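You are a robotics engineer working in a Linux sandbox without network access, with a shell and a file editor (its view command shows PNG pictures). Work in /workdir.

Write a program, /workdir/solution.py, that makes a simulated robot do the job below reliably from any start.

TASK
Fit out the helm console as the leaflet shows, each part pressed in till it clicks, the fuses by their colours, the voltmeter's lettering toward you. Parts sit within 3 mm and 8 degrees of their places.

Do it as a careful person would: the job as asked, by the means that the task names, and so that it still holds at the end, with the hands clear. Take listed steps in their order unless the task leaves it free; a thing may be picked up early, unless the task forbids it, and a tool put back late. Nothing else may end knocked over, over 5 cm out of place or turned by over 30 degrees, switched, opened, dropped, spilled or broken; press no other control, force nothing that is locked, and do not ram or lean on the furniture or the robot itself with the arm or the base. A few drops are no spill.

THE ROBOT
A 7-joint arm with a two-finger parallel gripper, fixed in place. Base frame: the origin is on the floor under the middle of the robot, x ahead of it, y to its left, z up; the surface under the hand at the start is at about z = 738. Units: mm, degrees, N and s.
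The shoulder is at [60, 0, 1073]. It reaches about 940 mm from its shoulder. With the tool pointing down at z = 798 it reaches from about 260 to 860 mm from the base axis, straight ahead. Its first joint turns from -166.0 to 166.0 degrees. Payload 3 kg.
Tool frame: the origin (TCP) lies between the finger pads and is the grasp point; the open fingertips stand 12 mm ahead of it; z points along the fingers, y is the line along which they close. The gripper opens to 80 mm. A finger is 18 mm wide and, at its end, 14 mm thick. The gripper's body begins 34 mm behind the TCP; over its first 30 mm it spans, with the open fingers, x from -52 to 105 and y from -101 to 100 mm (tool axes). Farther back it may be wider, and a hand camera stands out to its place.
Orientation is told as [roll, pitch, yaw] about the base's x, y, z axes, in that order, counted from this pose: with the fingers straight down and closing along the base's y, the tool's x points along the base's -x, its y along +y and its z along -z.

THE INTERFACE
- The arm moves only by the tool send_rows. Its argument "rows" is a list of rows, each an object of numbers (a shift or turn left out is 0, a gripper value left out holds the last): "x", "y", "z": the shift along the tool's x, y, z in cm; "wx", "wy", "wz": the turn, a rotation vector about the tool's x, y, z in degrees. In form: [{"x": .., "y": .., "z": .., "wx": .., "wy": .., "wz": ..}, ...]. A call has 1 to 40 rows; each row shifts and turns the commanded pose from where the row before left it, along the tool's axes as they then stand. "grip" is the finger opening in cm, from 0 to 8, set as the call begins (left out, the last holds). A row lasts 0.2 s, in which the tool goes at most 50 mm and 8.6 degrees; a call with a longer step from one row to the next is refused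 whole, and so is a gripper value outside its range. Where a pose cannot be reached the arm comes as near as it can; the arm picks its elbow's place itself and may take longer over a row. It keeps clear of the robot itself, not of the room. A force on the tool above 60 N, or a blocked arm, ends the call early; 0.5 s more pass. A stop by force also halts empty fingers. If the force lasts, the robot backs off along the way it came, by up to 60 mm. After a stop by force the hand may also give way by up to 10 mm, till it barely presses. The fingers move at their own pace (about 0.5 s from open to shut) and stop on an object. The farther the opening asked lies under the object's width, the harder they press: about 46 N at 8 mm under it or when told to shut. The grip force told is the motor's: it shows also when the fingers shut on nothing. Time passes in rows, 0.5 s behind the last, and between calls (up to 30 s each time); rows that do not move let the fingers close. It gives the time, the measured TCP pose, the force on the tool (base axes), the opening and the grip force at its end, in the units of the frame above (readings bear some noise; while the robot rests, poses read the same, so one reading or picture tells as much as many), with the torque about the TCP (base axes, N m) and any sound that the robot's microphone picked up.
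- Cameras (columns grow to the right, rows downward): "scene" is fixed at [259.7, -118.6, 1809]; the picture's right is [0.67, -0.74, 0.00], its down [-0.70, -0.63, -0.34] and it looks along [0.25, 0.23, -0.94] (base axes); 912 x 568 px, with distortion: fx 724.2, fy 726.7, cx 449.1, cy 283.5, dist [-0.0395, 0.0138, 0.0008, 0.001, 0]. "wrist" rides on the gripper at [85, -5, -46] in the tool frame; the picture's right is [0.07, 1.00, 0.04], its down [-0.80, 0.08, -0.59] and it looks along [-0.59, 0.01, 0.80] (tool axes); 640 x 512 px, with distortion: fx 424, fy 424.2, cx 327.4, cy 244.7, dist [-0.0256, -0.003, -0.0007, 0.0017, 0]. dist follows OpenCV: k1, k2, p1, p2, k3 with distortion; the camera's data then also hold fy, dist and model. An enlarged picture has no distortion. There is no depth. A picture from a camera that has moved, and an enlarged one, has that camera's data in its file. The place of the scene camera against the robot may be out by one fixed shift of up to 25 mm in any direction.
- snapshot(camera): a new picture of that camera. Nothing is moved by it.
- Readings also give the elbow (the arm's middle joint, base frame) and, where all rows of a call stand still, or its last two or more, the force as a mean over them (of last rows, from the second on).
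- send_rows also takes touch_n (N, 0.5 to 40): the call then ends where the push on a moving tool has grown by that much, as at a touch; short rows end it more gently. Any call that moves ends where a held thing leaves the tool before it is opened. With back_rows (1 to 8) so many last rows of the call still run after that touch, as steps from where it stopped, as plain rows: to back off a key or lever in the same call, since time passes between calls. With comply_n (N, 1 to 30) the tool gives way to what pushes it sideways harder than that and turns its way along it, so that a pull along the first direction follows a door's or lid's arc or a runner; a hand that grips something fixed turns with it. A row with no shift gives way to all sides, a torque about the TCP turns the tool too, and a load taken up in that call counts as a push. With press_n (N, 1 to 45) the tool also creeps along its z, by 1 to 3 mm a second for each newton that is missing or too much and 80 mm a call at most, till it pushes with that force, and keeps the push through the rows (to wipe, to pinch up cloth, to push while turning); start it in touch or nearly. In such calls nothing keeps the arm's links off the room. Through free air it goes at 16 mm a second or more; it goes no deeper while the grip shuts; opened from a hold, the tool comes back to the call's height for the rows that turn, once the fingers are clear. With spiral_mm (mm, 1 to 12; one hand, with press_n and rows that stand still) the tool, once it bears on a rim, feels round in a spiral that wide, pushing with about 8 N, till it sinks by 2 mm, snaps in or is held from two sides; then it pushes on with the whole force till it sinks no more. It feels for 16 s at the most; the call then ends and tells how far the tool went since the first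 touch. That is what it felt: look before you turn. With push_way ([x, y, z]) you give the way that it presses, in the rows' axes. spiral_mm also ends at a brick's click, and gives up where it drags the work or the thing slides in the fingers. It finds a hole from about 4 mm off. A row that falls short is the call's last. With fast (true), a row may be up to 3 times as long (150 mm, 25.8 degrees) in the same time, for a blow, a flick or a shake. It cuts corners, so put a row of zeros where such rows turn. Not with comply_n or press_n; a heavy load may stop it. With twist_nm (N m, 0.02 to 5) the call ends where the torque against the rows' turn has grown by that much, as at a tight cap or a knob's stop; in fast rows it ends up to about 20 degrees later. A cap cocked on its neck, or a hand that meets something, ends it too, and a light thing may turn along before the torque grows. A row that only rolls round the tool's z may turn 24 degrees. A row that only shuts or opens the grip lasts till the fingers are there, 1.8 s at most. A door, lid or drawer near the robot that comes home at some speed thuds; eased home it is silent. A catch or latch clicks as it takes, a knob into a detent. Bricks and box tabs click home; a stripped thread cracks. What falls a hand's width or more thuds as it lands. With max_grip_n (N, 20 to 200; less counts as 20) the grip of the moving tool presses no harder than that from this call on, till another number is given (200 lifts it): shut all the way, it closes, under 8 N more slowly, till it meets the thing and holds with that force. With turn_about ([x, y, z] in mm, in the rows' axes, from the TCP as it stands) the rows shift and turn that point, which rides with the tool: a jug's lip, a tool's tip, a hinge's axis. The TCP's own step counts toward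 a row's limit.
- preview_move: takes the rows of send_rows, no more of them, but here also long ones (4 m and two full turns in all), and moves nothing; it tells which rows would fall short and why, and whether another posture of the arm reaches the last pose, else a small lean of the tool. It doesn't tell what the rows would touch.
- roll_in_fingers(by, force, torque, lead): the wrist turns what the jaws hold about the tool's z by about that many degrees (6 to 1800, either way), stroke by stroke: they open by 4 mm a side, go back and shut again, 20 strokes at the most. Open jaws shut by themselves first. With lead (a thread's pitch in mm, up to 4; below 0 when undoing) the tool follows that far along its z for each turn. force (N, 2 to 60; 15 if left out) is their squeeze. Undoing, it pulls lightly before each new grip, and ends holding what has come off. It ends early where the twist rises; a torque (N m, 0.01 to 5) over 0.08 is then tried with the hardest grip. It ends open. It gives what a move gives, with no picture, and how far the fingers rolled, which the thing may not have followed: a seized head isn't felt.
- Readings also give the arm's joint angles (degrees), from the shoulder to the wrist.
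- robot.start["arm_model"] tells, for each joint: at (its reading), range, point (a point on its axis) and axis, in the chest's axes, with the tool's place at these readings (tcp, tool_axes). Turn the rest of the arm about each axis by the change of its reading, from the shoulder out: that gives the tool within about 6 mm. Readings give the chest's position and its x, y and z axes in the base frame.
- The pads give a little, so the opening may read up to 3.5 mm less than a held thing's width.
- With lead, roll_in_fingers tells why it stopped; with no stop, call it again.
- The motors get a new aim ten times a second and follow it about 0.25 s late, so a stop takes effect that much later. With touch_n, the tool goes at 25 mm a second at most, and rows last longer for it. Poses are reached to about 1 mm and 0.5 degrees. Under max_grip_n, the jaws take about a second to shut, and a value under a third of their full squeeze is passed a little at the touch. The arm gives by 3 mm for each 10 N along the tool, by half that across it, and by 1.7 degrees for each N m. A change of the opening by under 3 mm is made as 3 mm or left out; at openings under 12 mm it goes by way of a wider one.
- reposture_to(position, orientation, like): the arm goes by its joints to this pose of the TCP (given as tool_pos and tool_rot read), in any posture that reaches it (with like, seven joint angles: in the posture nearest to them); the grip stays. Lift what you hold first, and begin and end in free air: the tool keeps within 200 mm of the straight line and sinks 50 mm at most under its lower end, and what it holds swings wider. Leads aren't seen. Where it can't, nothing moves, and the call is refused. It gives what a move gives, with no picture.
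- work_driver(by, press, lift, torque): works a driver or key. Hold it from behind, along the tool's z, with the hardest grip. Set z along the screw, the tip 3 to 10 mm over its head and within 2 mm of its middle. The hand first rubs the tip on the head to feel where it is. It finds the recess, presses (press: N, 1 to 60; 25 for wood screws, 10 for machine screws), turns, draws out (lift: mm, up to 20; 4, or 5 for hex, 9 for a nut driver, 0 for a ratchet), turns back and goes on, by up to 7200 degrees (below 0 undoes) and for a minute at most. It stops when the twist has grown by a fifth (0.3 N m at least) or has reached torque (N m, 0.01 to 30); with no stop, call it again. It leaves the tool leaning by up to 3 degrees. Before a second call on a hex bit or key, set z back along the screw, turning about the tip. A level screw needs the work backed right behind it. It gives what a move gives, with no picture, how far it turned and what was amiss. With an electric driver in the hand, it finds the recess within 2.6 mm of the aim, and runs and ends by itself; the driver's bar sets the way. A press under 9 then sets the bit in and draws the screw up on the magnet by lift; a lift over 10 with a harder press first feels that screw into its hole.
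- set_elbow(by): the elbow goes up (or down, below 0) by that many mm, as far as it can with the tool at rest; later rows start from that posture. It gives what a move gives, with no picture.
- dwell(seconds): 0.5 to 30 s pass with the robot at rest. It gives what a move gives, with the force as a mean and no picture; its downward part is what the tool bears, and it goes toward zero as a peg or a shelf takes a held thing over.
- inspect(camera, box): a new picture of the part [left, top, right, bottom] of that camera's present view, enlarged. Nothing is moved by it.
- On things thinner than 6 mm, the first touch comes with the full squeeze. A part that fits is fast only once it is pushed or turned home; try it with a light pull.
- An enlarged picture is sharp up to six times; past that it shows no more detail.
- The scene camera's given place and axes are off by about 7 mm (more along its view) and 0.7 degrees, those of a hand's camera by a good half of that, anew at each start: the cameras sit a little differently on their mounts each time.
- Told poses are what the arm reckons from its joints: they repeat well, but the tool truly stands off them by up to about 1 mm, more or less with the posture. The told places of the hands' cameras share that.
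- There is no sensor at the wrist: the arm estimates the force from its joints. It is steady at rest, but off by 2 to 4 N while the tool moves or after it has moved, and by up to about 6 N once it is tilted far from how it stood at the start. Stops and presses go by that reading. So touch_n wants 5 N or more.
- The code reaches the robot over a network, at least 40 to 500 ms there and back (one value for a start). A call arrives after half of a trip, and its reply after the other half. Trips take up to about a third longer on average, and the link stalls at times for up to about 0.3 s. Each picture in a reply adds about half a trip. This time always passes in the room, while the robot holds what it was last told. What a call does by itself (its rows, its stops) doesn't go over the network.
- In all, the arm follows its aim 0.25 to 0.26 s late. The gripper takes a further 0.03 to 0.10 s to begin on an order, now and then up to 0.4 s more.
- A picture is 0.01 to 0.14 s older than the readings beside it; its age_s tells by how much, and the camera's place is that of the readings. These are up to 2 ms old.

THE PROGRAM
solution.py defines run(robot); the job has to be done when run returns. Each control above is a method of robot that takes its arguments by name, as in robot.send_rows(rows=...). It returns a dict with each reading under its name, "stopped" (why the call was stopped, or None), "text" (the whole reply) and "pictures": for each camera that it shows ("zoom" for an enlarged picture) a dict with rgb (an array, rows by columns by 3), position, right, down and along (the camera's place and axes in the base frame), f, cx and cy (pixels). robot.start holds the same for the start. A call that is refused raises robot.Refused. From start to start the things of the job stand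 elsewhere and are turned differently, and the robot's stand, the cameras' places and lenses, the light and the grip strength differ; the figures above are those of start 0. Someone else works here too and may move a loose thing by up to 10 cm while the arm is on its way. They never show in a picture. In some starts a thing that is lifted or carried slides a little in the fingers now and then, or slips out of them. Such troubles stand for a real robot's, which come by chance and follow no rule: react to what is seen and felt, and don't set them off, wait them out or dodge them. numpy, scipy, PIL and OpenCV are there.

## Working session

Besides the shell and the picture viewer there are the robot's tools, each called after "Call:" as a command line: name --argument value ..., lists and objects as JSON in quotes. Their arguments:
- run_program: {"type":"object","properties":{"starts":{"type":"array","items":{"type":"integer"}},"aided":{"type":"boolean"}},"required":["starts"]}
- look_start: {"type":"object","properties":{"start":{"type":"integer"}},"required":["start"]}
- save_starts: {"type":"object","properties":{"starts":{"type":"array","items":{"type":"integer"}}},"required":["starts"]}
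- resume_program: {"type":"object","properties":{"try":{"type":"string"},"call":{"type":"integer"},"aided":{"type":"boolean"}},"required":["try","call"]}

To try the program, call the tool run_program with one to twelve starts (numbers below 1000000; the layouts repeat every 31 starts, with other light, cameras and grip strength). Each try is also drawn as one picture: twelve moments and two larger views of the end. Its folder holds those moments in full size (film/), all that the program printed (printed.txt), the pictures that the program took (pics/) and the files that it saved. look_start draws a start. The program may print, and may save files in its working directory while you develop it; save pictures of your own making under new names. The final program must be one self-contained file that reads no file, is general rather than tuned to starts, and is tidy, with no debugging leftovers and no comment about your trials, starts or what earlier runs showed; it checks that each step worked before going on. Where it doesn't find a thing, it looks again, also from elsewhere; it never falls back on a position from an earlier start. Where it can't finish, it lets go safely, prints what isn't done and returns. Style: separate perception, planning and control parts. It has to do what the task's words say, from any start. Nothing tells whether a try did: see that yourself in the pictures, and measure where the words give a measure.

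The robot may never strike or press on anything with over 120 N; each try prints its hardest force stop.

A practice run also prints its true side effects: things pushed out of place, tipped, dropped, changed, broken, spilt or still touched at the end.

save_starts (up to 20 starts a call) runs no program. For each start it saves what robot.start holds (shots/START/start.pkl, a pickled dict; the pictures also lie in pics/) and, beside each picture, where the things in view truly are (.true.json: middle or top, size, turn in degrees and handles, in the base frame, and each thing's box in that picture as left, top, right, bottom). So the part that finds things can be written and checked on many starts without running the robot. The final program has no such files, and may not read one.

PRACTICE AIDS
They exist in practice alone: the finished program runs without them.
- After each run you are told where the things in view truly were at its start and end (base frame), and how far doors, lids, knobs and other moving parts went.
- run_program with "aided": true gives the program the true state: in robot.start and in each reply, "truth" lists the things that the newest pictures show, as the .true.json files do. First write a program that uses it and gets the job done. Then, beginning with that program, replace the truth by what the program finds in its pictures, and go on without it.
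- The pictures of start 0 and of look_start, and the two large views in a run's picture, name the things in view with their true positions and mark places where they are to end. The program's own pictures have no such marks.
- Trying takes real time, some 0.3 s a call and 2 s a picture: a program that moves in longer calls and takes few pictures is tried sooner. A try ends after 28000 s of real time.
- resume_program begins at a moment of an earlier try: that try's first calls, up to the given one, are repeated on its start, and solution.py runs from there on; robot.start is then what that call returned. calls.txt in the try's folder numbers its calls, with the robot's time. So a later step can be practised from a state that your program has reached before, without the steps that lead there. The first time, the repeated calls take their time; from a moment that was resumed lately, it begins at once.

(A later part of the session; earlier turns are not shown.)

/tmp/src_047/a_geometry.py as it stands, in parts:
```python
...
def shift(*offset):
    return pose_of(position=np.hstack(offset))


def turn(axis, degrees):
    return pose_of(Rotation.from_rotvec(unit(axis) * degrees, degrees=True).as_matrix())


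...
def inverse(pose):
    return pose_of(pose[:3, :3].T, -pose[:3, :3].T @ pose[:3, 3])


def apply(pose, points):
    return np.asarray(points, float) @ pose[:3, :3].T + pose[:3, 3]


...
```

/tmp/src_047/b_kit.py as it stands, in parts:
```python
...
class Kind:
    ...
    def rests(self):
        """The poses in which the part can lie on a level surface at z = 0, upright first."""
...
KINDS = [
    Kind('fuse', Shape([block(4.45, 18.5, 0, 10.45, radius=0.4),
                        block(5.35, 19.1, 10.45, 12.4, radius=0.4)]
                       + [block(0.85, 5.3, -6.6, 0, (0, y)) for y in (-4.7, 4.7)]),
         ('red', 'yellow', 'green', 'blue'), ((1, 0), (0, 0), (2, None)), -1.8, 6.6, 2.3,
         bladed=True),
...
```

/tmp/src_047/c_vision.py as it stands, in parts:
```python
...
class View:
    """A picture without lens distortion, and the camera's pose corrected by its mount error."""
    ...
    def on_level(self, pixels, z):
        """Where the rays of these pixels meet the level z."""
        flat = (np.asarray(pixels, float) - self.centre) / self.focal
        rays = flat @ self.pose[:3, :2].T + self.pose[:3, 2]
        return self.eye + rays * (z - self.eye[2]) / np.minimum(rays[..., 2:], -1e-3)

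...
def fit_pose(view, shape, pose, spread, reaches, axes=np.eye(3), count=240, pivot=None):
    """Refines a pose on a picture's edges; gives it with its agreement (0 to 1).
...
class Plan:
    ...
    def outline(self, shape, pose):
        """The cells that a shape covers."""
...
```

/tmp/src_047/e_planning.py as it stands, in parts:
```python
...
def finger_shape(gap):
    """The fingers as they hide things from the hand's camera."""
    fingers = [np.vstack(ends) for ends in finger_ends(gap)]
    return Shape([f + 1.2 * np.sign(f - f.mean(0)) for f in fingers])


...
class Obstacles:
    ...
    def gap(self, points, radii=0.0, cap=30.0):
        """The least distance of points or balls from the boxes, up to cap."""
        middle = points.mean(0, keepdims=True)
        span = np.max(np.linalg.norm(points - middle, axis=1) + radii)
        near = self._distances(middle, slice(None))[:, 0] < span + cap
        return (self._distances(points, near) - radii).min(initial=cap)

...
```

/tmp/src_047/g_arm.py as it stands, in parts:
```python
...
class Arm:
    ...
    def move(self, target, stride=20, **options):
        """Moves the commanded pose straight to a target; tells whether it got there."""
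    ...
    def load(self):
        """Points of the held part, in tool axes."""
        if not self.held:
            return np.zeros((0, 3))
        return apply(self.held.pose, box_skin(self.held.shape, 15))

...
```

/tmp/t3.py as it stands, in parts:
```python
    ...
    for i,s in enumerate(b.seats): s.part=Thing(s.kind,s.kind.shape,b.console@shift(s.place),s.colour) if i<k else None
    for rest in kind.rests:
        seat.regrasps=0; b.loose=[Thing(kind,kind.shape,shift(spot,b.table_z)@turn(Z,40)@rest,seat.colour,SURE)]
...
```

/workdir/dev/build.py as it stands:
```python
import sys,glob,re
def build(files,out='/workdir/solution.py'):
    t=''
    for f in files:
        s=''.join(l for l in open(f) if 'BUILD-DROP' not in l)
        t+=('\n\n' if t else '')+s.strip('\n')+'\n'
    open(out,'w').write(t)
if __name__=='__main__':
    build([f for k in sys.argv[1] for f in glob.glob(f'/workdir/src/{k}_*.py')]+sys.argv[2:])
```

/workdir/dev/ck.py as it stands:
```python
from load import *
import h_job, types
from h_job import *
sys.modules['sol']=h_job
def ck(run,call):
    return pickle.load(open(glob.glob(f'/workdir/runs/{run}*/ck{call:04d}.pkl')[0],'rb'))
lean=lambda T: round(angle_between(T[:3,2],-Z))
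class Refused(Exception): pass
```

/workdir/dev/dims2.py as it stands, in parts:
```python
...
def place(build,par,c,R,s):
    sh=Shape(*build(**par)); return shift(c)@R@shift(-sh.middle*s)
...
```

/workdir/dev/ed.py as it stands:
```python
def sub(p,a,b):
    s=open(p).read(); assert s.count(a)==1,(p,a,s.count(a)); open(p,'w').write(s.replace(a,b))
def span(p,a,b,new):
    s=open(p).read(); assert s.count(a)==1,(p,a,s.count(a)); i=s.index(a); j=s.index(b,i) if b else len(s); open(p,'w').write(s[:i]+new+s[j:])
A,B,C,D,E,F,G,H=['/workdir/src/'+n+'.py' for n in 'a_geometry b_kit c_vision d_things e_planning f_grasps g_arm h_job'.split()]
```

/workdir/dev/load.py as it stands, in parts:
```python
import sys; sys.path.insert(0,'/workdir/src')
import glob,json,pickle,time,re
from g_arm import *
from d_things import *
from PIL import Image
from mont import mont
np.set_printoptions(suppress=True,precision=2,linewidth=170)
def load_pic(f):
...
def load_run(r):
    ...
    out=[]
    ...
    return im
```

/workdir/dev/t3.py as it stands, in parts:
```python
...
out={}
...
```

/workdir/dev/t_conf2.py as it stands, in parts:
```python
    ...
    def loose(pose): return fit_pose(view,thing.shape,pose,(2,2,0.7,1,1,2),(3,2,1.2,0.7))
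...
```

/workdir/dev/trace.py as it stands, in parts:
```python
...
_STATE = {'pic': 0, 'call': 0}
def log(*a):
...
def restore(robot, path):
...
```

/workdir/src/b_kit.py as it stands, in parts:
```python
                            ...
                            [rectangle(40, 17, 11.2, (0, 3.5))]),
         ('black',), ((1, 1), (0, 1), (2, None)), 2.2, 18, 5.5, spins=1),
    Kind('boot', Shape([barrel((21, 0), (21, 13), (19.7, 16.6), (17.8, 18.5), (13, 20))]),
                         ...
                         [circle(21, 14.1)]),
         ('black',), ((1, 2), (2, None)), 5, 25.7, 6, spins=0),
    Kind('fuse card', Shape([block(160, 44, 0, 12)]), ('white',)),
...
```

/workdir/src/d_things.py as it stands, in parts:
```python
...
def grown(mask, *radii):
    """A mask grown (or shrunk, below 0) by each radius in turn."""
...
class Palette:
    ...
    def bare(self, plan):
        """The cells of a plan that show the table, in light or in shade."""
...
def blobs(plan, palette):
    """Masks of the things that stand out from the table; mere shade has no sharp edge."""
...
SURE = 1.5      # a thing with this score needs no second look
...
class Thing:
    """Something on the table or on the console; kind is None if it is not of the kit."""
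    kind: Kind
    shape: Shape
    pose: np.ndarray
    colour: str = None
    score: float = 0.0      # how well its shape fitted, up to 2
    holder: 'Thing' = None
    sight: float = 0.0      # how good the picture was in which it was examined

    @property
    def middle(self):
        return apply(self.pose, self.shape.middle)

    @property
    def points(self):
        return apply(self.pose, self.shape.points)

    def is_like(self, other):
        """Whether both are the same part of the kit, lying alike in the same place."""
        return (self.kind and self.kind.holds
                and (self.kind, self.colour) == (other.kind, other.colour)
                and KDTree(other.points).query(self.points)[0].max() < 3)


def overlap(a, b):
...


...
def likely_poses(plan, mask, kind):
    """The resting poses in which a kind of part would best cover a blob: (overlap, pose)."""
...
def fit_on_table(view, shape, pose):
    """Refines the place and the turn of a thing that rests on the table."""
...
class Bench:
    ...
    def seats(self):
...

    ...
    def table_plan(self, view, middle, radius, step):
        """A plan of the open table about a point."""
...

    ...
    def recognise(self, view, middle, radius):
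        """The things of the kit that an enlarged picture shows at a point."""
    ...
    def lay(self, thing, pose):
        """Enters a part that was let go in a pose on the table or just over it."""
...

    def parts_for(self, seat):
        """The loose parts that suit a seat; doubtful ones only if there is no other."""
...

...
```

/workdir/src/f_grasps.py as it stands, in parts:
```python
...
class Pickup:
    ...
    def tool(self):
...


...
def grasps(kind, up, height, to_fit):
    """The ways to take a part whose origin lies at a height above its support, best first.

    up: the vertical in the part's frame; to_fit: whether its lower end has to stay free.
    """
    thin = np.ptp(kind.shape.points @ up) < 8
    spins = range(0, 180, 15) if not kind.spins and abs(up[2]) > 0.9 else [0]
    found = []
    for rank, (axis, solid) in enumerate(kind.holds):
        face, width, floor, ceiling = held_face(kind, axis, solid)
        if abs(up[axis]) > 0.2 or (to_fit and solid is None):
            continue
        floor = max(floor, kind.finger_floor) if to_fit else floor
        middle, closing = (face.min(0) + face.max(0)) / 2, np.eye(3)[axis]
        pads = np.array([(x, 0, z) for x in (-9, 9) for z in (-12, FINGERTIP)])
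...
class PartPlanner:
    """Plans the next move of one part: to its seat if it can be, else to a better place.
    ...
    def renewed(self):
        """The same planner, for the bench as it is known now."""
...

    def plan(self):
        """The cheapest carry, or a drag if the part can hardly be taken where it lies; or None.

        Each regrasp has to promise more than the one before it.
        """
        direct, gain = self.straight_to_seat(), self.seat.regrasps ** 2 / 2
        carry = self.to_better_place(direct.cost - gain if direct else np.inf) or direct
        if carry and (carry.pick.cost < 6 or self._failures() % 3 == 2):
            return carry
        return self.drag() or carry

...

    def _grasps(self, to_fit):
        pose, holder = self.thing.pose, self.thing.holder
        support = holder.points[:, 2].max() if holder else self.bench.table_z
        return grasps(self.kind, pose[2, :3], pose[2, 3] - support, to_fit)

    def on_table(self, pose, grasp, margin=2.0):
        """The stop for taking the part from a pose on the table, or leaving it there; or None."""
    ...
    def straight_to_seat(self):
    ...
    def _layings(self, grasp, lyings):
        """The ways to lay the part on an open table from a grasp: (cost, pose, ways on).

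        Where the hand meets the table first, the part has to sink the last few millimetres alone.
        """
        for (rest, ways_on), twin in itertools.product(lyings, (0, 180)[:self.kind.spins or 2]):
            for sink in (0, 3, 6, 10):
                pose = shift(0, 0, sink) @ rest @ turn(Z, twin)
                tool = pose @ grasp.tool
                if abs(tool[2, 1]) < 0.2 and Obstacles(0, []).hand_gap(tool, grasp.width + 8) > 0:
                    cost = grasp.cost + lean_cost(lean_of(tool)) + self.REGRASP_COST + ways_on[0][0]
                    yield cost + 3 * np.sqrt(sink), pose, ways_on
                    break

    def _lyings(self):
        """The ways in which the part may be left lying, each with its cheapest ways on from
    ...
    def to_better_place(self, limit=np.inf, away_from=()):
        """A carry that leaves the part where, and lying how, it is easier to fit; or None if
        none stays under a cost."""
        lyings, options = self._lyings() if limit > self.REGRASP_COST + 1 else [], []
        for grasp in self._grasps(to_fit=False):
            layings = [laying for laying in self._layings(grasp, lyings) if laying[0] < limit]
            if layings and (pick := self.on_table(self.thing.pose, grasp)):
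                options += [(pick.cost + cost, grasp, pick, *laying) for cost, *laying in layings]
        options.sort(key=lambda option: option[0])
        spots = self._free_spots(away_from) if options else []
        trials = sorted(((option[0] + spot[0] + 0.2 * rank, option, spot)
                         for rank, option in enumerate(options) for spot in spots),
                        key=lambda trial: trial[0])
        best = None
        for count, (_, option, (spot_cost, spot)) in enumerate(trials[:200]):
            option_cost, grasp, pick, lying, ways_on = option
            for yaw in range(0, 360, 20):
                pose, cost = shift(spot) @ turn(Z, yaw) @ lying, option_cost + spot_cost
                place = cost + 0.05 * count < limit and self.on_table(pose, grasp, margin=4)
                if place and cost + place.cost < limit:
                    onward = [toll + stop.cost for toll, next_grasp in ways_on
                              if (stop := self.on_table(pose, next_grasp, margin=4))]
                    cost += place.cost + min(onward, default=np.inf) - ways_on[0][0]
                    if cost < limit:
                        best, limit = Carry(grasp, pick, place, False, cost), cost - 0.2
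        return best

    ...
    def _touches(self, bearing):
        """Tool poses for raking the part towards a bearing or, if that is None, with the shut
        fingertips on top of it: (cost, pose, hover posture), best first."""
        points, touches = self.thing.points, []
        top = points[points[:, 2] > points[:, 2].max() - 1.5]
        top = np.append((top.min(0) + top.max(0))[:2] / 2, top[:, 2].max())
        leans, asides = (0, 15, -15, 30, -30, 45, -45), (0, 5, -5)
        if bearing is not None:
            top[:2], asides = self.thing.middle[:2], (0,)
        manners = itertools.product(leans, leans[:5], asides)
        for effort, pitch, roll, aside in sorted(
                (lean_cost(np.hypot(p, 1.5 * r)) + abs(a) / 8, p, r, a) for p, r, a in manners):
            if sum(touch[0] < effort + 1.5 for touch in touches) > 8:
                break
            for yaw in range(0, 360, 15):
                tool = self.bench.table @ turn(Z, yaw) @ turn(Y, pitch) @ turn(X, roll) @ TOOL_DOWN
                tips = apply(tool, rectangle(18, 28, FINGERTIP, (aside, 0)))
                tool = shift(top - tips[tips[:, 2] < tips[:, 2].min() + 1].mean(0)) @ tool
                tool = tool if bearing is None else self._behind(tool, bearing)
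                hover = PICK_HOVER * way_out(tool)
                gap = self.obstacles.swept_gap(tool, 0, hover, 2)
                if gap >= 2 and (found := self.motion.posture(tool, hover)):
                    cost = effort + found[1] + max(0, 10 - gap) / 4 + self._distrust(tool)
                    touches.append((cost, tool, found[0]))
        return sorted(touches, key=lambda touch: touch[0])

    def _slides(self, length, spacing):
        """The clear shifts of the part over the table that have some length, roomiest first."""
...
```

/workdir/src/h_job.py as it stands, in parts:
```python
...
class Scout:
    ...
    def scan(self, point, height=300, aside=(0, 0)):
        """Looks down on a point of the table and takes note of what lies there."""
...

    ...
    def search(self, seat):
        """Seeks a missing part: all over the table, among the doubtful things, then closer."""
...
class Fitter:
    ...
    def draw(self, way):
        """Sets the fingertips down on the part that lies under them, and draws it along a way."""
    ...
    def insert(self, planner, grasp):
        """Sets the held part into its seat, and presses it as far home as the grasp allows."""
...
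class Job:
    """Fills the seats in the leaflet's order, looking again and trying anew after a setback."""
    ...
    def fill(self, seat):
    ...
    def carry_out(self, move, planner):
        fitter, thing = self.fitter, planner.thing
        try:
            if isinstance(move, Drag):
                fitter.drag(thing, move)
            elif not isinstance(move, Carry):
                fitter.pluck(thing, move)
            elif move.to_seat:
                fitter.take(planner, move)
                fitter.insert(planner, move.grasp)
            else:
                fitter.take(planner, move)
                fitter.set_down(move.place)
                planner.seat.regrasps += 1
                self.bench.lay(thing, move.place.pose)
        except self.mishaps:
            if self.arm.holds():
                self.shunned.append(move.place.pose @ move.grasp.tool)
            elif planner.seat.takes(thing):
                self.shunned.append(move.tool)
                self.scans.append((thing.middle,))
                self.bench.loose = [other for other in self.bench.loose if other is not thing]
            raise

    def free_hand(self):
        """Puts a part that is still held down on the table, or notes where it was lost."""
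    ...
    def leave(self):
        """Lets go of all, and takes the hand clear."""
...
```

```bash
cd /workdir/dev; cat > /tmp/t4.py <<'E'
import sys; sys.path.insert(0,'/workdir/dev')
from ck import *
job,=ck('048_start262',816)
b=job.bench; kind=b.kinds['rocker']; ims=[]
def V(n):
    v=View(load_pic(f'/workdir/runs/047_start262/pics/{n}_zoom.png'),job.arm.mount); v.blockers=[(finger_shape(0),v.told@inverse(job.arm.told_camera))]; return v
v=V(958); t=b.recognise(v,v.on_level(v.centre,b.table_z),50)[0]
for n in (918,925,958):
    v=V(n); plan=b.table_plan(v,v.on_level(v.centre,b.table_z),50,0.55)
    mask=max(blobs(plan,b.palette),key=np.sum)
    p,a=fit_on_table(v,kind.shape,t.pose); o=plan.outline(kind.shape,p)
    p2,a2=fit_pose(v,kind.shape,t.pose,(6,6,.05,3,3,15),(3,2,1.2,.7))
    print(n,a,overlap(o&plan.seen,mask),a2,p2[2,:3],[(round(c,2),q[2,:3].round(1).tolist()) for c,q in likely_poses(plan,mask,kind)[:3]])
    ims.append(cv2.resize(draw(v.rgb.copy(),v,kind.shape,p),(400,320)))
    im=plan.rgb.clip(0,255).astype(np.uint8); im[mask&~grown(mask,-1)]=(255,0,255); ims.append(cv2.resize(im,(320,320)))
cv2.imwrite('/tmp/m.png',np.hstack(ims)[...,::-1])
E
python3 /tmp/t4.py
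```

```text
Traceback (most recent call last):
  File "/tmp/t4.py", line 10, in <module>
    mask=max(blobs(plan,b.palette),key=np.sum)
ValueError: max() iterable argument is empty
```

View /tmp/m.png

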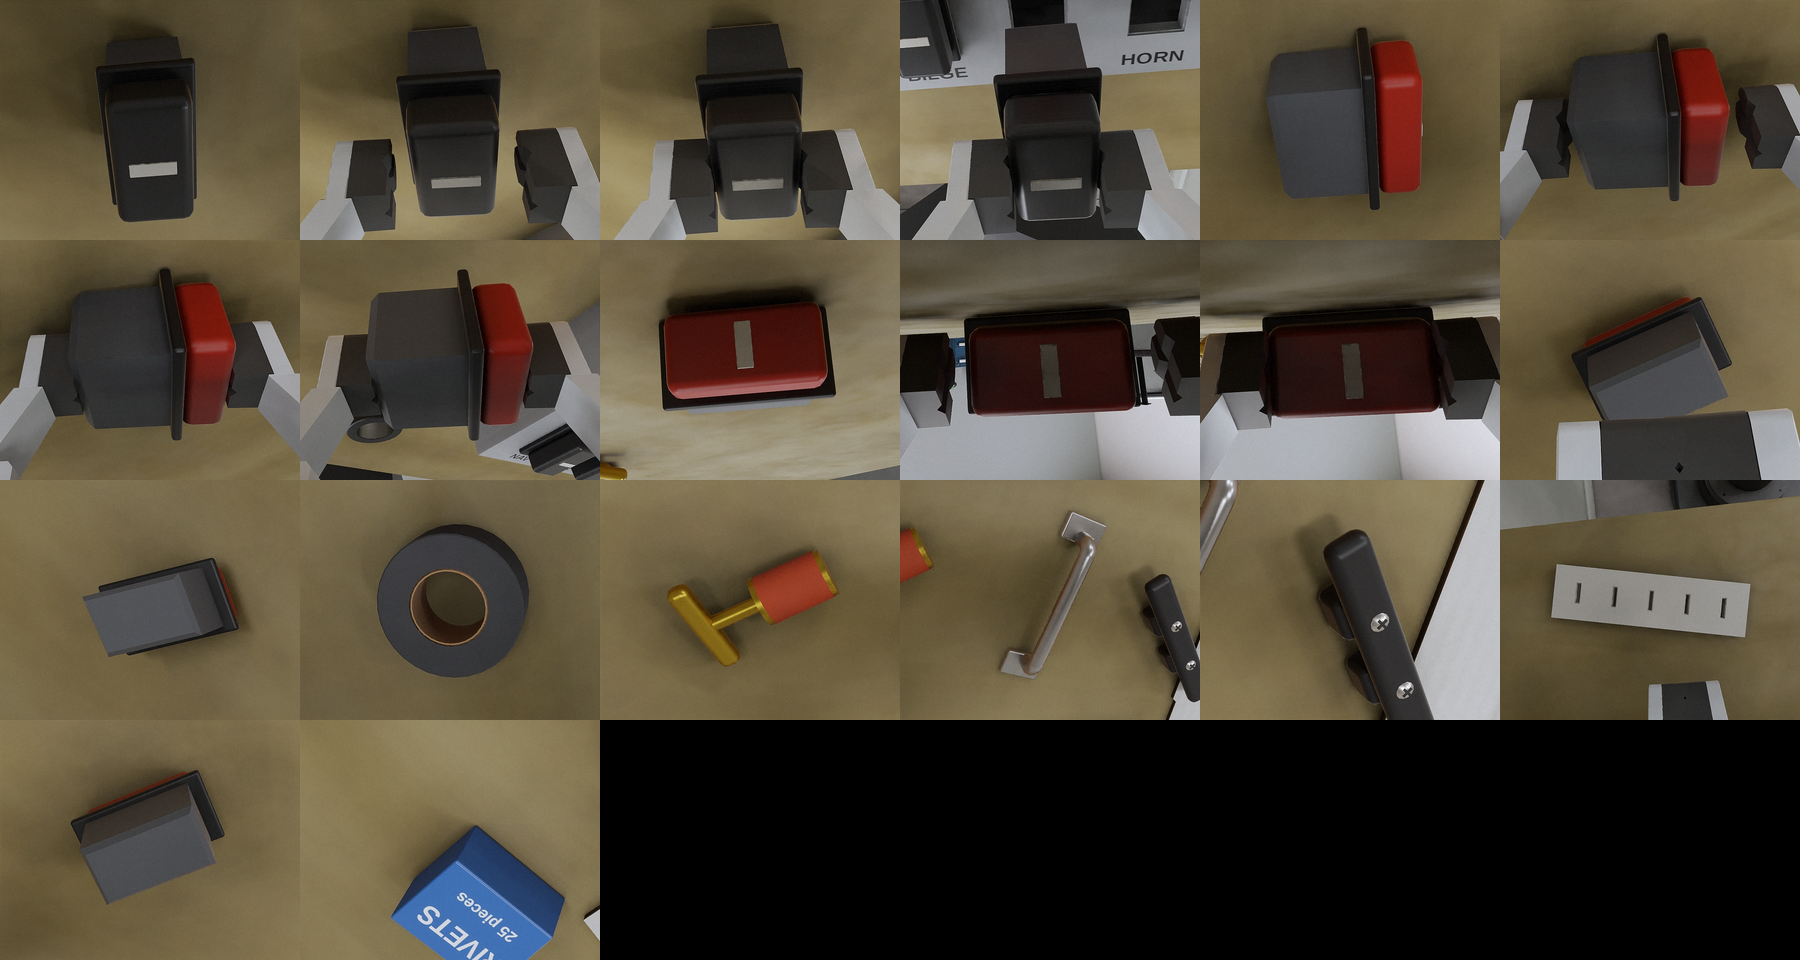

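```bash
cd /workdir/dev; sed -i "s/v.told@inverse/View(load_pic(f'\/workdir\/runs\/047_start262\/pics\/{n-1}_wrist.png')).told@inverse/" /tmp/t4.py /tmp/t3.py; (timeout 560 python3 /tmp/t3.py > /tmp/t3.out 2>&1 &); python3 /tmp/t4.py; while pgrep -f t3.py >/dev/null; do sleep 3; [ $((++i)) -gt 170 ] && break; grep -q "outlet \[-0.  0. -1" /tmp/t3.out && break; done; cat /tmp/t3.out | paste - -
```

```text
918 []	925 []
958 [('rocker', 'red', np.float64(1.65), array([268.39, 694.08, 755.65]), array([-0., -0., -1.]))]	r0(10)S3
fuse [0. 0. 1.] S4p	fuse [1.   0.   0.04] S5
fuse [-0.  0. -1.] r0(25)r10(24)S8p	fuse [0.   1.   0.03] r0(10)S8p
cover [0. 0. 1.] S0	cover [-0.  0. -1.] dd
cover [ 0. -1.  0.] dd	relay [0. 0. 1.] S0
relay [-0.  0. -1.] r0(9)S3	relay [ 0. -1.  0.] r0(5)S3
relay [-1.  0.  0.] r0(5)S3	switch grip [0. 0. 1.] S0
switch grip [ 0.8  0.  -0.6] r0(6)S1	switch grip [-0.  0. -1.] r0(9)r0(6)S1
switch grip [0.67 0.   0.75] S1	switch grip [-0.47  0.88 -0.01] dd
switch grip [ 0.47  0.88 -0.01] dd	switch grip [ 0. -1.  0.] r0(6)S4
switch grip [0.   0.76 0.64] S2	switch grip [ 0.52 -0.63  0.57] X
switch grip [-0.52 -0.63  0.57] X	voltmeter [0. 0. 1.] S0
voltmeter [-0.  0. -1.] r3(15)S5p	voltmeter [0.   0.99 0.14] r0(5)S0
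voltmeter [ 0.   -0.99  0.14] r0(5)S4	voltmeter [-0.99  0.    0.14] r0(5)S2
voltmeter [0.99 0.   0.14] r0(4)S2	voltmeter [0.85 0.   0.53] S2
voltmeter [-0.85  0.    0.53] S3p	boot [0. 0. 1.] S0
boot [-0.  0. -1.] r0(16)r0(15)r0(15)r0(15)	boot [-1.  0.  0.] r0(5)S3
rocker [0. 0. 1.] S0	rocker [0.99 0.   0.1 ] S4
rocker [-0.  0. -1.] r0(10)r0(9)S3	rocker [0.   0.98 0.21] S3
outlet [0. 0. 1.] S0	outlet [-0.98  0.    0.18] r0(5)S0
outlet [-0.  0. -1.] X	Traceback (most recent call last):
  File "/tmp/t4.py", line 10, in <module>
    mask=max(blobs(plan,b.palette),key=np.sum)
ValueError: max() iterable argument is empty
```

```bash
cd /workdir/dev; python3 - <<'E'
from ed import *
sub(F,"""        \"\"\"The cheapest carry, or a drag if the part can hardly be taken where it lies; or None.

        Each regrasp has to promise more than the one before it.
        \"\"\"
        direct, gain = self.straight_to_seat(), self.seat.regrasps ** 2 / 2
        carry = self.to_better_place(direct.cost - gain if direct else np.inf) or direct
""","""        \"\"\"The cheapest carry, or a drag if the part can hardly be taken where it lies; or None.\"\"\"
        direct = self.straight_to_seat()
        carry = self.to_better_place(direct.cost if direct else np.inf) or direct
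""")
sub(F,"""                options += [(pick.cost + cost, grasp, pick, *laying) for cost, *laying in layings]
""","""                options += [(pick.cost + cost + self._impatience(pose), grasp, pick, pose, ways_on)
                            for cost, pose, ways_on in layings]
""")
sub(F,"""    def _grasps(self, to_fit):""",'''    def _impatience(self, pose):
        """The growing cost of laying the part down yet again, no more upright than it is."""
        return self.seat.regrasps ** 2 * (pose[2, 2] < self.thing.pose[2, 2] + 0.3)

    def _grasps(self, to_fit):''')
sub(B,"('black',), ((1, 1), (0, 1), (2, None)), 2.2,","('black',), ((1, 1), (0, 1), (2, None), (1, 0), (0, 0)), 2.2,")
sub(B,"('black',), ((1, 2), (2, None)), 5,","('black',), ((1, 2), (2, None), (1, 0)), 5,")
E
sed -i 's/    for rest in kind.rests:/    for rest in [r for r in kind.rests if (r[2,2]<-.9 or name in ("outlet","voltmeter")) and name!="cover"]:/' /tmp/t3.py
(timeout 500 python3 /tmp/t3.py > /tmp/t3.out 2>&1 &)
cat > /tmp/t5.py <<'E'
exec(open('/tmp/t4.py').read().split('for n in')[0])
for n in (918,925,958):
    v=V(n); m=v.on_level(v.centre,b.table_z); plan=b.table_plan(v,m,50,0.55); print(n,m,v.eye,plan.seen.mean(),b.palette.bare(plan).mean())
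kind=b.kinds['switch grip']; seat=next(s for s in b.seats if s.kind is kind)
for s in b.seats[b.seats.index(seat):]: s.part=None
t=Thing(kind,kind.shape,shift(200,560,b.table_z)@turn(Z,40)@kind.rests[4],'red',SURE); b.loose=[t]
p=PartPlanner(job.arm.model,b,t,seat); L=p._lyings(); print([(l[0][2,:3],round(l[1][0][0],1)) for l in L])
for g in p._grasps(False)[:6]: print(round(g.cost,1),g.width,lean(t.pose@g.tool),bool(p.on_table(t.pose,g)),[(round(c,1),q[2,:3]) for c,q,_ in p._layings(g,L)])
print(p.to_better_place() is not None)
E
python3 /tmp/t5.py; for i in $(seq 150); do grep -q "outlet \[-0.  0. -1" /tmp/t3.out && break; sleep 3; done; tail -n +5 /tmp/t3.out | paste - -
```

```text
918 [272.37 617.66 734.93] [ 255.79  568.09 1030.21] 0.08444028498973553 0.08444028498973553
925 [149.73 873.88 734.93] [ 117.69  670.35 1088.13] 0.0 0.0
958 [269.1  692.96 734.93] [245.5  614.71 960.16] 0.8117980920178722 0.6126675522279917
[(array([0., 0., 1.]), np.float64(0.0)), (array([0.67, 0.  , 0.75]), np.float64(1.2)), (array([0.  , 0.76, 0.64]), np.float64(1.4)), (array([ 0., -1.,  0.]), np.float64(3.1)), (array([ 0.8,  0. , -0.6]), np.float64(5.9)), (array([-0.,  0., -1.]), np.float64(9.1))]
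0.7 33.675281455902955 1 True [(np.float64(6.2), array([-0.,  1.,  0.]))]
0.7 33.675281455902955 1 True [(np.float64(6.2), array([-0.,  1.,  0.]))]
0.9 33.675281455902955 10 True [(np.float64(6.8), array([-0.,  1.,  0.]))]
0.9 33.675281455902955 10 True [(np.float64(6.0), array([-0.,  1.,  0.]))]
0.9 33.675281455902955 10 True [(np.float64(12.0), array([-0.,  1.,  0.]))]
0.9 33.675281455902955 10 True [(np.float64(6.0), array([-0.,  1.,  0.]))]
False
fuse [-0.  0. -1.] r0(25)r10(24)S8p	relay [-0.  0. -1.] r0(9)S3
switch grip [-0.  0. -1.] r0(9)r0(6)S1	voltmeter [0. 0. 1.] S0
voltmeter [-0.  0. -1.] r3(15)r0(4)S2	voltmeter [0.   0.99 0.14] r0(5)S0
voltmeter [ 0.   -0.99  0.14] r0(5)S4	voltmeter [-0.99  0.    0.14] r0(5)S2
voltmeter [0.99 0.   0.14] r0(4)S2	voltmeter [0.85 0.   0.53] S2
voltmeter [-0.85  0.    0.53] S3p	boot [-0.  0. -1.] r0(16)r0(16)r3(16)S3
rocker [-0.  0. -1.] r0(10)r0(9)S3	outlet [0. 0. 1.] S0
outlet [-0.98  0.    0.18] r0(5)S0	outlet [-0.  0. -1.] X
```

```bash
cd /workdir/dev; python3 - <<'E'
from ed import *
sub(F,"""                    yield cost + 3 * np.sqrt(sink), pose, ways_on
""","""                    yield cost + 3 * np.sqrt(sink), pose, [
                        (toll, replace(g, tool=turn(Z, twin) @ g.tool)) for toll, g in ways_on]
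""")
E
cat > /tmp/t5.py <<'E'
exec(open('/tmp/t4.py').read().split('for n in')[0])
for n in (918,925):
    print([(x.kind.name,x.colour,round(x.score,2),x.pose[2,:3]) for x in b.recognise(V(n),t.middle,55)])
kind=b.kinds['outlet']; seat=b.seats[-1]
t=Thing(kind,kind.shape,shift(200,560,b.table_z)@turn(Z,40)@kind.rests[2],'black',SURE); b.loose=[t]
p=PartPlanner(job.arm.model,b,t,seat); L=p._lyings(); print([(l[0][2,:3],round(l[1][0][0],1)) for l in L])
G=p._grasps(False); print(len(G))
for g in G[::48]: print(round(g.cost,1),round(g.width),lean(t.pose@g.tool),g.tool[:3,3],bool(p.on_table(t.pose,g)),[(round(c,1),q[2,:3]) for c,q,_ in p._layings(g,L)])
print(p.to_better_place() is not None)
E
python3 /tmp/t5.py
```

```text
[]
[('rocker', 'red', np.float64(1.73), array([-0.,  0., -1.]))]
[(array([0., 0., 1.]), np.float64(0.0)), (array([-0.98,  0.  ,  0.18]), np.float64(3.4))]
0
False
```

```bash
cd /workdir/dev; python3 - <<'E'
from ed import *
sub('ck.py',"""    return pickle.load(open(glob.glob(f'/workdir/runs/{run}*/ck{call:04d}.pkl')[0],'rb'))
""","""    r=pickle.load(open(glob.glob(f'/workdir/runs/{run}*/ck{call:04d}.pkl')[0],'rb'))
    for k in KINDS: r[0].bench.kinds[k.name].holds=k.holds
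    return r
""")
E
sed -i 's/name in ("outlet","voltmeter")/name in ("outlet","fuse") or abs(r[2,1]-.88)<.02/' /tmp/t3.py; time timeout 570 python3 /tmp/t3.py | tail -n +5 | paste - -; grep -n -B3 -A3 "refused" ../runs/048_start264/log.txt | cut -c1-170 | head -24
```

```text
fuse [0. 0. 1.] S4p	fuse [1.   0.   0.04] S5
fuse [-0.  0. -1.] r10(24)S8p	fuse [0.   1.   0.03] r0(10)S8p
relay [-0.  0. -1.] r0(9)S3	switch grip [-0.  0. -1.] r0(9)r0(6)S1
switch grip [-0.47  0.88 -0.01] r0(6)S3	switch grip [ 0.47  0.88 -0.01] r0(6)S3
voltmeter [-0.  0. -1.] r0(10)S4	boot [-0.  0. -1.] r3(15)S3
rocker [-0.  0. -1.] r0(9)S3	outlet [0. 0. 1.] S0
outlet [-0.98  0.    0.18] r0(5)S0	outlet [-0.  0. -1.] r0(10)S4
863-[726]     repo  [201.  595.6 839.1] F [ 0.6  0.  -1.2] gap 51.0  
864-[727]     repo  [ 64.2 644.  824.6] F [ 0.2  1.  -0.9] gap 51.0  
865-[728]     repo  [-11.4 656.1 819.8] F [-0.2 -0.5  0.2] gap 51.0  
866:[728] SETBACK the robot refused a move
867-[728] SCAN [-397.9 -123.   -27.3] ()
868-[729]     repo  [-58.  679.3 947.5] F [ 1.1 -1.9 -1.8] gap 51.0  
869-[731] ADD black rocker [-397.5 -123.   -27.3] 1.79 [1.  0.  0.1]
--
875-[733]     repo  [-71.3 668.8 868.6] F [-0.6 -1.1 -1.1] gap 51.0  
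876-[734]     repo  [-87.5 663.1 839.4] F [-0.8 -0.5 -0.5] gap 51.0  
877-[735]     repo  [-99.5 659.3 825.5] F [-0.4  0.3  0. ] gap 51.0  
878:[735] SETBACK the robot refused a move
879-[735] SCAN [-397.5 -123.   -27.3] ()
880-[736]     repo  [-58.1 678.6 947.5] F [ 0.1 -1.9 -0.9] gap 51.0  
881-[738] ADD black rocker [-397.3 -122.8  -27.3] 1.83 [1.  0.  0.1]
real	1m26.563s
user	1m26.645s
sys	0m0.104s
```

```bash
cd /workdir; cat > dev/flip.py <<'E'
class _Flipper(PartPlanner):
    def _impatience(self, pose): return 0
    def _lyings(self):
        rests = [r for r in self.kind.rests if r[2, 2] < self.thing.pose[2, 2] - 0.3]
        return [(r, [(8 * (1 + r[2, 2]), g) for g in grasps(self.kind, r[2, :3], r[2, 3], False)[:3]]) for r in rests if grasps(self.kind, r[2, :3], r[2, 3], False)]
def _work(self):
    while self.scans: self.scout.scan(*self.scans.pop())
    for k, seat in enumerate(self.bench.seats):
        _STATE['job'] = self
        if k in (0, 1, 2, 5, 12, 13): 
            self.fill(seat); continue
        for _ in range(3):
            try:
                self.free_hand(); self.scout.search(seat)
                parts = sorted(self.bench.parts_for(seat), key=lambda t: t.pose[2, 2])
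                if not parts or parts[0].pose[2, 2] < -0.9 or k == 6: break
                p = _Flipper(self.arm.model, self.bench, parts[0], seat, [])
                if not (m := p.to_better_place()): log('NOFLIP', seat); break
                log('FLIP', seat, m.place.pose[2, :3])
                self.planned = m, p.renewed()
                self.carry_out(*self.planned)
                t = self.bench.loose.pop(); self.scout.scan(t.middle)
            except self.mishaps as e: log('FLIPFAIL', e)
        seat.regrasps = 0
        self.fill(seat)
Job.work = _work
E
python3 dev/build.py abcdefgh dev/trace.py dev/flip.py; awk 'length>100' src/*.py
```

```text
(no output)
```

Call:
run_program --starts '[262,265,269]'

```text
start 262: the program ran to its end; ended at 1935 s after 1164 calls; force stops 1, the hardest at 60 N; side effects: none; picture: runs/049_start262/film.png
truly, at the start (base frame, mm): lamp rocker middle [51.0, 483.0, 747.0], turned 135.0 degrees; lamp rocker middle [462.0, 155.0, 747.0], turned -60.0 degrees; lamp rocker middle [377.0, 202.0, 747.0], turned 1.0 degrees; horn rocker middle [249.0, 756.0, 747.0], turned -88.0 degrees; voltmeter middle [370.0, 768.0, 749.0], turned -73.0 degrees; power outlet barrel middle [182.0, 478.0, 755.0], turned 51.0 degrees; main switch grip middle [609.0, 347.0, 751.0], turned 53.0 degrees; cube relay middle [274.0, 600.0, 749.0], turned 97.0 degrees; cube relay middle [201.0, 550.0, 749.0], turned -175.0 degrees; terminal boot middle [378.0, 586.0, 745.0], turned -151.0 degrees; terminal boot middle [122.0, 679.0, 745.0], turned -137.0 degrees; blade fuse middle [650.0, 74.0, 737.0], turned 30.0 degrees; blade fuse middle [642.0, 280.0, 737.0], turned -119.0 degrees; blade fuse middle [681.0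, 262.0, 737.0], turned -120.0 degrees; blade fuse middle [553.0, 144.0, 737.0], turned -139.0 degrees; blade fuse middle [531.0, 47.0, 750.0], turned 125.0 degrees
truly, at the end (base frame, mm): lamp rocker middle [300.0, 424.0, 772.0], turned 137.0 degrees; lamp rocker middle [335.0, 391.0, 772.0], turned 137.0 degrees; lamp rocker middle [371.0, 358.0, 772.0], turned -43.0 degrees; horn rocker middle [406.0, 326.0, 772.0], turned -43.0 degrees; voltmeter middle [353.0, 461.0, 773.0], turned -43.0 degrees; power outlet barrel middle [456.0, 280.0, 770.0], turned 57.0 degrees; main switch grip middle [409.0, 401.0, 795.0], turned 137.0 degrees; cube relay middle [549.0, 364.0, 796.0], turned -43.0 degrees; cube relay middle [509.0, 401.0, 796.0], turned -43.0 degrees; terminal boot middle [467.0, 355.0, 796.0], turned -131.0 degrees; terminal boot middle [507.0, 318.0, 796.0], turned 58.0 degrees; blade fuse middle [388.0, 512.0, 792.0], turned 137.0 degrees; blade fuse middle [407.0, 495.0, 792.0], turned -42.0 degrees; blade fuse middle [426.0, 478.0, 792.0], turned -43.0 degrees; blade fuse middle [444.0, 460.0, 792.0], turned -42.0 degrees; blade fuse middle [462.0, 443.0, 792.0], turned -43.0 degrees
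red switch grip: the part slipped out of the fingers
All parts are pressed home.

start 265: the program ran to its end; ended at 2018 s after 1139 calls; force stops 0; side effects: none; picture: runs/049_start265/film.png
truly, at the start (base frame, mm): lamp rocker middle [398.0, 303.0, 750.0], turned -148.0 degrees; lamp rocker middle [421.0, 391.0, 750.0], turned 142.0 degrees; lamp rocker middle [623.0, 250.0, 750.0], turned -139.0 degrees; horn rocker middle [406.0, 115.0, 750.0], turned 176.0 degrees; voltmeter middle [698.0, 357.0, 752.0], turned 19.0 degrees; power outlet barrel middle [650.0, 440.0, 757.0], turned 127.0 degrees; main switch grip middle [703.0, 164.0, 754.0], turned 82.0 degrees; cube relay middle [806.0, 346.0, 752.0], turned -41.0 degrees; cube relay middle [743.0, 12.0, 752.0], turned 131.0 degrees; terminal boot middle [381.0, 36.0, 748.0], turned 98.0 degrees; terminal boot middle [496.0, 440.0, 748.0], turned -73.0 degrees; blade fuse middle [610.0, -253.0, 740.0], turned -88.0 degrees; blade fuse middle [669.0, -186.0, 740.0], turned 33.0 degrees; blade fuse middle [437.0, -301.0, 740.0], turned 77.0 degrees; blade fuse middle [453.0, -157.0, 740.0], turned -34.0 degrees; blade fuse middle [713.0, -151.0, 740.0], turned -116.0 degrees
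truly, at the end (base frame, mm): lamp rocker middle [515.0, 119.0, 773.0], turned 91.0 degrees; lamp rocker middle [516.0, 74.0, 773.0], turned 91.0 degrees; lamp rocker middle [517.0, 28.0, 773.0], turned -89.0 degrees; horn rocker middle [518.0, -17.0, 773.0], turned -89.0 degrees; voltmeter middle [574.0, 107.0, 774.0], turned -89.0 degrees; power outlet barrel middle [519.0, -80.0, 771.0], turned -135.0 degrees; main switch grip middle [571.0, 30.0, 795.0], turned 91.0 degrees; cube relay middle [635.0, -37.0, 796.0], turned -89.0 degrees; cube relay middle [636.0, -88.0, 796.0], turned -89.0 degrees; terminal boot middle [577.0, -38.0, 796.0], turned 127.0 degrees; terminal boot middle [578.0, -89.0, 796.0], turned 23.0 degrees; blade fuse middle [633.0, 46.0, 792.0], turned -89.0 degrees; blade fuse middle [632.0, 93.0, 792.0], turned -89.0 degrees; blade fuse middle [633.0, 69.0, 792.0], turned -89.0 degrees; blade fuse middle [632.0, 116.0, 792.0], turned -89.0 degrees; blade fuse middle [507.0, -457.0, 740.0], turned -151.0 degrees
green fuse: the arm stopped on its way: the held thing left the tool; the commanded pose is now the measured one
black outlet: the part slipped out of the fingers
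Not fitted: green fuse

start 269: the program ran to its end; ended at 2090 s after 1129 calls; force stops 1, the hardest at 60 N; side effects: none; picture: runs/049_start269/film.png
truly, at the start (base frame, mm): lamp rocker middle [112.0, 630.0, 745.0], turned 58.0 degrees; lamp rocker middle [170.0, 710.0, 745.0], turned 41.0 degrees; lamp rocker middle [481.0, 627.0, 745.0], turned -21.0 degrees; horn rocker middle [431.0, 734.0, 745.0], turned -42.0 degrees; voltmeter middle [210.0, 636.0, 748.0], turned 15.0 degrees; power outlet barrel middle [247.0, 492.0, 753.0], turned 73.0 degrees; main switch grip middle [530.0, 177.0, 749.0], turned -93.0 degrees; cube relay middle [207.0, 557.0, 747.0], turned -46.0 degrees; cube relay middle [314.0, 613.0, 747.0], turned 126.0 degrees; terminal boot middle [498.0, 61.0, 743.0], turned -157.0 degrees; terminal boot middle [217.0, 780.0, 743.0], turned -160.0 degrees; blade fuse middle [646.0, 56.0, 736.0], turned 83.0 degrees; blade fuse middle [710.0, 345.0, 736.0], turned -44.0 degrees; blade fuse middle [764.0, 281.0, 736.0], turned -151.0 degrees; blade fuse middle [666.0, 280.0, 748.0], turned 131.0 degrees; blade fuse middle [475.0, 143.0, 736.0], turned 64.0 degrees
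truly, at the end (base frame, mm): lamp rocker middle [408.0, 381.0, 769.0], turned -51.0 degrees; lamp rocker middle [351.0, 452.0, 769.0], turned 129.0 degrees; lamp rocker middle [379.0, 417.0, 769.0], turned 129.0 degrees; horn rocker middle [437.0, 346.0, 769.0], turned -51.0 degrees; voltmeter middle [405.0, 479.0, 770.0], turned 129.0 degrees; power outlet barrel middle [476.0, 297.0, 767.0], turned -91.0 degrees; main switch grip middle [450.0, 416.0, 791.0], turned -52.0 degrees; cube relay middle [575.0, 362.0, 792.0], turned -51.0 degrees; cube relay middle [542.0, 402.0, 792.0], turned -51.0 degrees; terminal boot middle [497.0, 365.0, 792.0], turned -72.0 degrees; terminal boot middle [530.0, 325.0, 792.0], turned -64.0 degrees; blade fuse middle [445.0, 522.0, 788.0], turned -51.0 degrees; blade fuse middle [460.0, 504.0, 788.0], turned -51.0 degrees; blade fuse middle [475.0, 485.0, 788.0], turned -51.0 degrees; blade fuse middle [490.0, 467.0, 788.0], turned -51.0 degrees; blade fuse middle [505.0, 448.0, 788.0], turned -51.0 degrees
black outlet: the part is not as it was seen
All parts are pressed home.
```

```bash
cd /workdir; grep -h "FLIP" runs/049*/log.txt | awk '{$1="";printf "%s;",$0}' | tr -s ' ' | cut -c1-1500; echo; grep "voltmeter" runs/049_start269/log.txt | cut -c1-160; grep "green\|STRAY" runs/049_start265/log.txt | cut -c1-160; cd dev; python3 - <<'E'
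from ck import *
job,=ck('049_start265',int(sorted(glob.glob('../runs/049_start265/ck*'))[1][-8:-4]))
b=job.bench; print(b.room.low,b.room.high,apply(inverse(b.table),(507,-457,740)))
E
```

```text
 NOFLIP blue fuse; NOFLIP red fuse; FLIP black relay [-0. 0. -1.]; FLIP red switch grip [ 0. -0.8 0.6]; FLIP red switch grip [-0. 1. 0.]; NOFLIP red switch grip; FLIP black voltmeter [ 0. -1. 0.1]; FLIP black voltmeter [-0. 0. -1.]; NOFLIP red boot; NOFLIP black boot; NOFLIP black rocker; FLIP red rocker [ 0. 0. -1.]; FLIPFAIL the grasp missed; FLIP red rocker [-0. 0. -1.]; FLIPFAIL the grasp missed; FLIP red rocker [-0. 0. -1.]; FLIPFAIL the grasp missed; FLIP black outlet [1. 0. 0.2]; NOFLIP black outlet; NOFLIP blue fuse; NOFLIP red fuse; NOFLIP black relay; FLIP red switch grip [ 0. -0.8 0.6]; FLIP red switch grip [-0. 1. 0.]; NOFLIP red switch grip; FLIP black voltmeter [ 0. -1. 0.1]; NOFLIP black voltmeter; NOFLIP red boot; FLIP black boot [-1. 0. 0.]; NOFLIP black boot; NOFLIP black rocker; NOFLIP red rocker; FLIP black outlet [-1. 0. 0.2]; FLIP black outlet [-0. 0. -1.]; NOFLIP blue fuse; NOFLIP red fuse; NOFLIP black relay; FLIP red switch grip [ 0. -1. 0.]; NOFLIP red switch grip; FLIP black voltmeter [1. 0. 0.1]; FLIP black voltmeter [-0. 0. -1.]; FLIP red boot [1. 0. 0.]; NOFLIP red boot; NOFLIP black boot; FLIP black rocker [ 0. 0. -1.]; NOFLIP red rocker; FLIP black outlet [-1. 0. 0.2]; FLIP black outlet [-0. 0. -1.];

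[52] ADD black voltmeter [-335.6  -49.8  -25.4] 1.71 [ 0. -0.  1.]
[623] FLIP black voltmeter [1.  0.  0.1]
[627] CONFIRM voltmeter True [ 0.3 -0.8  0.   0.   0.   0. ]
[631] CONFIRM voltmeter True [-0.2  0.  -0.  -0.   0.   0.1]
[643] ADD black voltmeter [-288.    -7.   -16.1] 1.5 [1.  0.  0.1]
[646] ADD black voltmeter [-288.9   -7.2  -16.1] 1.71 [ 1.  -0.   0.1]
[646] FLIP black voltmeter [-0.  0. -1.]
[650] CONFIRM voltmeter True [ 0.2 -0.2  0.  -0.  -0.   0.4]
[654] CONFIRM voltmeter True [ 0.7 -0.3  0.   0.  -0.  -0. ]
[667] ADD black voltmeter [-288.    -7.   -25.4] 1.5 [-0.  0. -1.]
[670] ADD black voltmeter [-288.8   -7.1  -25.4] 1.74 [ 0. -0. -1.]
[670] PLAN black voltmeter [-288.8   -7.1  -25.4] up [ 0. -0. -1.] (False, 'w', 26, 'lean', 40, 58, 'cost', array([ 1.6,  0. ,  0.2, 10.2]), 'proud', 0.0) 5.7 s
[674] CONFIRM voltmeter True [ 1.3 -0.4  0.  -0.   0.  -0.1]
[678] CONFIRM voltmeter True [-1.3 -0.5 -0.  -0.   0.   1. ]
[691] ADD black voltmeter [-288.    -7.   -16.1] 1.5 [1.  0.  0.1]
[691] PLAN black voltmeter [-288.    -7.   -16.1] up [1.  0.  0.1] (True, 'w', 31, 'lean', 52, 30, 'cost', array([2.7, 0. , 1.6, 4.4]), 'proud', 1.3) 3.4 s
[696] CONFIRM voltmeter True [-0.8  0.   0.  -0.  -0.  -0.5]
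[700] CONFIRM voltmeter True [-0.1  0.1 -0.  -0.   0.  -0. ]
[708] HOME [405.6 478.9 789.1] black voltmeter lean 30 proud 1.3 entry 17.9
[711] TAP voltmeter [405.6 478.9 789.1] below rim 12.1
[723] HOME [404.6 479.7 796.1] black voltmeter press
[739] SEAT black voltmeter True
[37] ADD green fuse [169.9 136.7 -37.1] 1.8 [-1. -0.  0.]
[70] PLAN green fuse [169.9 136.7 -37.1] up [-1. -0.  0.] (False, 'w', 19, 'lean', 2, 2, 'cost', array([2.2, 0. , 0. , 9.3]), 'proud', 0.0) 2.9 s
[89] ADD green fuse [472.9 -76.  -36.9] 1.43 [-1.  0.  0.]
[91] PLAN green fuse [472.9 -76.  -36.9] up [-1.  0.  0.] None 47.0 s
[112] PLAN green fuse [472.9 -76.  -36.9] up [-1.  0.  0.] None 50.9 s
[133] PLAN green fuse [472.9 -76.  -36.9] up [-1.  0.  0.] None 53.8 s
[133] SEAT green fuse False
[-684 -258] [478 438] [472.13 -75.37   2.67]
```

```bash
cd /workdir/dev; grep -n "self.points" ../src/a_geometry.py | head -3; cat > /tmp/t6.py <<'E'
import sys; sys.path.insert(0,'/workdir/dev')
from ck import *
job,=ck('049_start265',133); b=job.bench; seat=b.seats[0]; t=b.parts_for(seat)[0]
for o in b.loose:
    if np.linalg.norm(o.middle-t.middle)<260: print(o.kind and o.kind.name,apply(inverse(b.table),o.middle),o.shape.high-o.shape.low)
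p=PartPlanner(job.arm.model,b,t,seat,job.shunned)
T=p._touches(None); print(len(T),[(round(c,1),lean(x)) for c,x,_ in T[:5]], [len(p._slides(L,10)) for L in (30,60,100,160,240)], len(job.arm.model.barred))
print(p.obstacles.gap(t.points))
E
python3 /tmp/t6.py
```

```text
120:        self.points = np.vstack(self.solids + self.outlines)
140:        self.low, self.high = self.points.min(0), self.points.max(0)
142:        self.radius = np.linalg.norm(self.points - self.middle, axis=1).max()
fuse card [276.71 -27.97   5.91] [157.6   43.34  11.82]
fuse [472.85 -76.02   2.3 ] [ 5.27 18.81 18.72]
fuse [221.  -78.    2.3] [ 5.27 18.81 18.72]
fuse [271.   72.    2.3] [ 5.27 18.81 18.72]
0 [] [9, 13, 15, 12, 6] 0
7.608087895436768
```

```bash
cd /workdir/dev; python3 - <<'E'
from ed import *
sub(F,"""        leans, asides = (0, 15, -15, 30, -30, 45, -45), (0, 5, -5)
""","""        leans, asides = (0, 15, -15, 30, -30, 23, -23, 45, -45, 53, -53), (0, 5, -5)
""")
sub(F,"""    thin = np.ptp(kind.shape.points @ up) < 8
""","""    if to_fit and kind.lettered and up[2] < 0.9:
        return []
    thin = np.ptp(kind.shape.points @ up) < 8
""")
sub(B,"""    @property
    def stands(self):""",'''    @property
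    def lettered(self):
        """Whether it has to stand face up before one can see which way round it is."""
        return self.spins == 1

    @property
    def stands(self):''')
sub(H,"""                self.bench.lay(thing, move.place.pose)
""","""                if thing.kind.lettered:
                    self.scans.append((move.place.pose[:3, 3],))
                else:
                    self.bench.lay(thing, move.place.pose)
""")
E
cat >> /tmp/t6.py <<'E'
t0=time.time(); m=p.plan(); print(m and (lean(m.tool),m.way,m.rakes),time.time()-t0)
E
sed -i 's/for rest in \[r for r.*/for rest in kind.rests*(name=="voltmeter"):/' /tmp/t3.py; (python3 /tmp/t3.py | tail -n +5 | paste - - > /tmp/t3.out) & python3 /tmp/t6.py | tail -3; wait; cat /tmp/t3.out
```

```text
7 [(np.float64(4.1), 54), (np.float64(4.3), 53), (np.float64(4.3), 54), (np.float64(4.4), 54), (np.float64(5.5), 54)] [9, 13, 15, 12, 6] 0
7.608087895436768
(53, array([-51.69,  85.6 ,   0.  ]), np.False_) 4.957890748977661
voltmeter [0. 0. 1.] S0	voltmeter [-0.  0. -1.] r0(11)r0(5)S0
voltmeter [0.   0.99 0.14] r0(5)S0	voltmeter [ 0.   -0.99  0.14] r0(6)r0(5)S0
voltmeter [-0.99  0.    0.14] r0(6)r0(3)S0	voltmeter [0.99 0.   0.14] r0(5)S0
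voltmeter [0.85 0.   0.53] r0(3)S0	voltmeter [-0.85  0.    0.53] r0(4)S0
```

```bash
cd /workdir; ls runs/049_start269/ck0670.pkl runs/049_start265/ck0133.pkl; cat > /tmp/exp.py <<'E'
def run(robot):
    f, k = ('/workdir/runs/049_start265/ck0133.pkl', 0) if robot.start['time_s'] < 800 else ('/workdir/runs/049_start269/ck0670.pkl', 9)
    job, *extra = restore(robot, f)
    job.fill(job.bench.seats[k]); job.leave(); print(job.bench.seats[k], job.bench.seats[k].done)
E
python3 dev/build.py abcdefgh dev/trace.py /tmp/exp.py
```

```text
runs/049_start265/ck0133.pkl
runs/049_start269/ck0670.pkl
```

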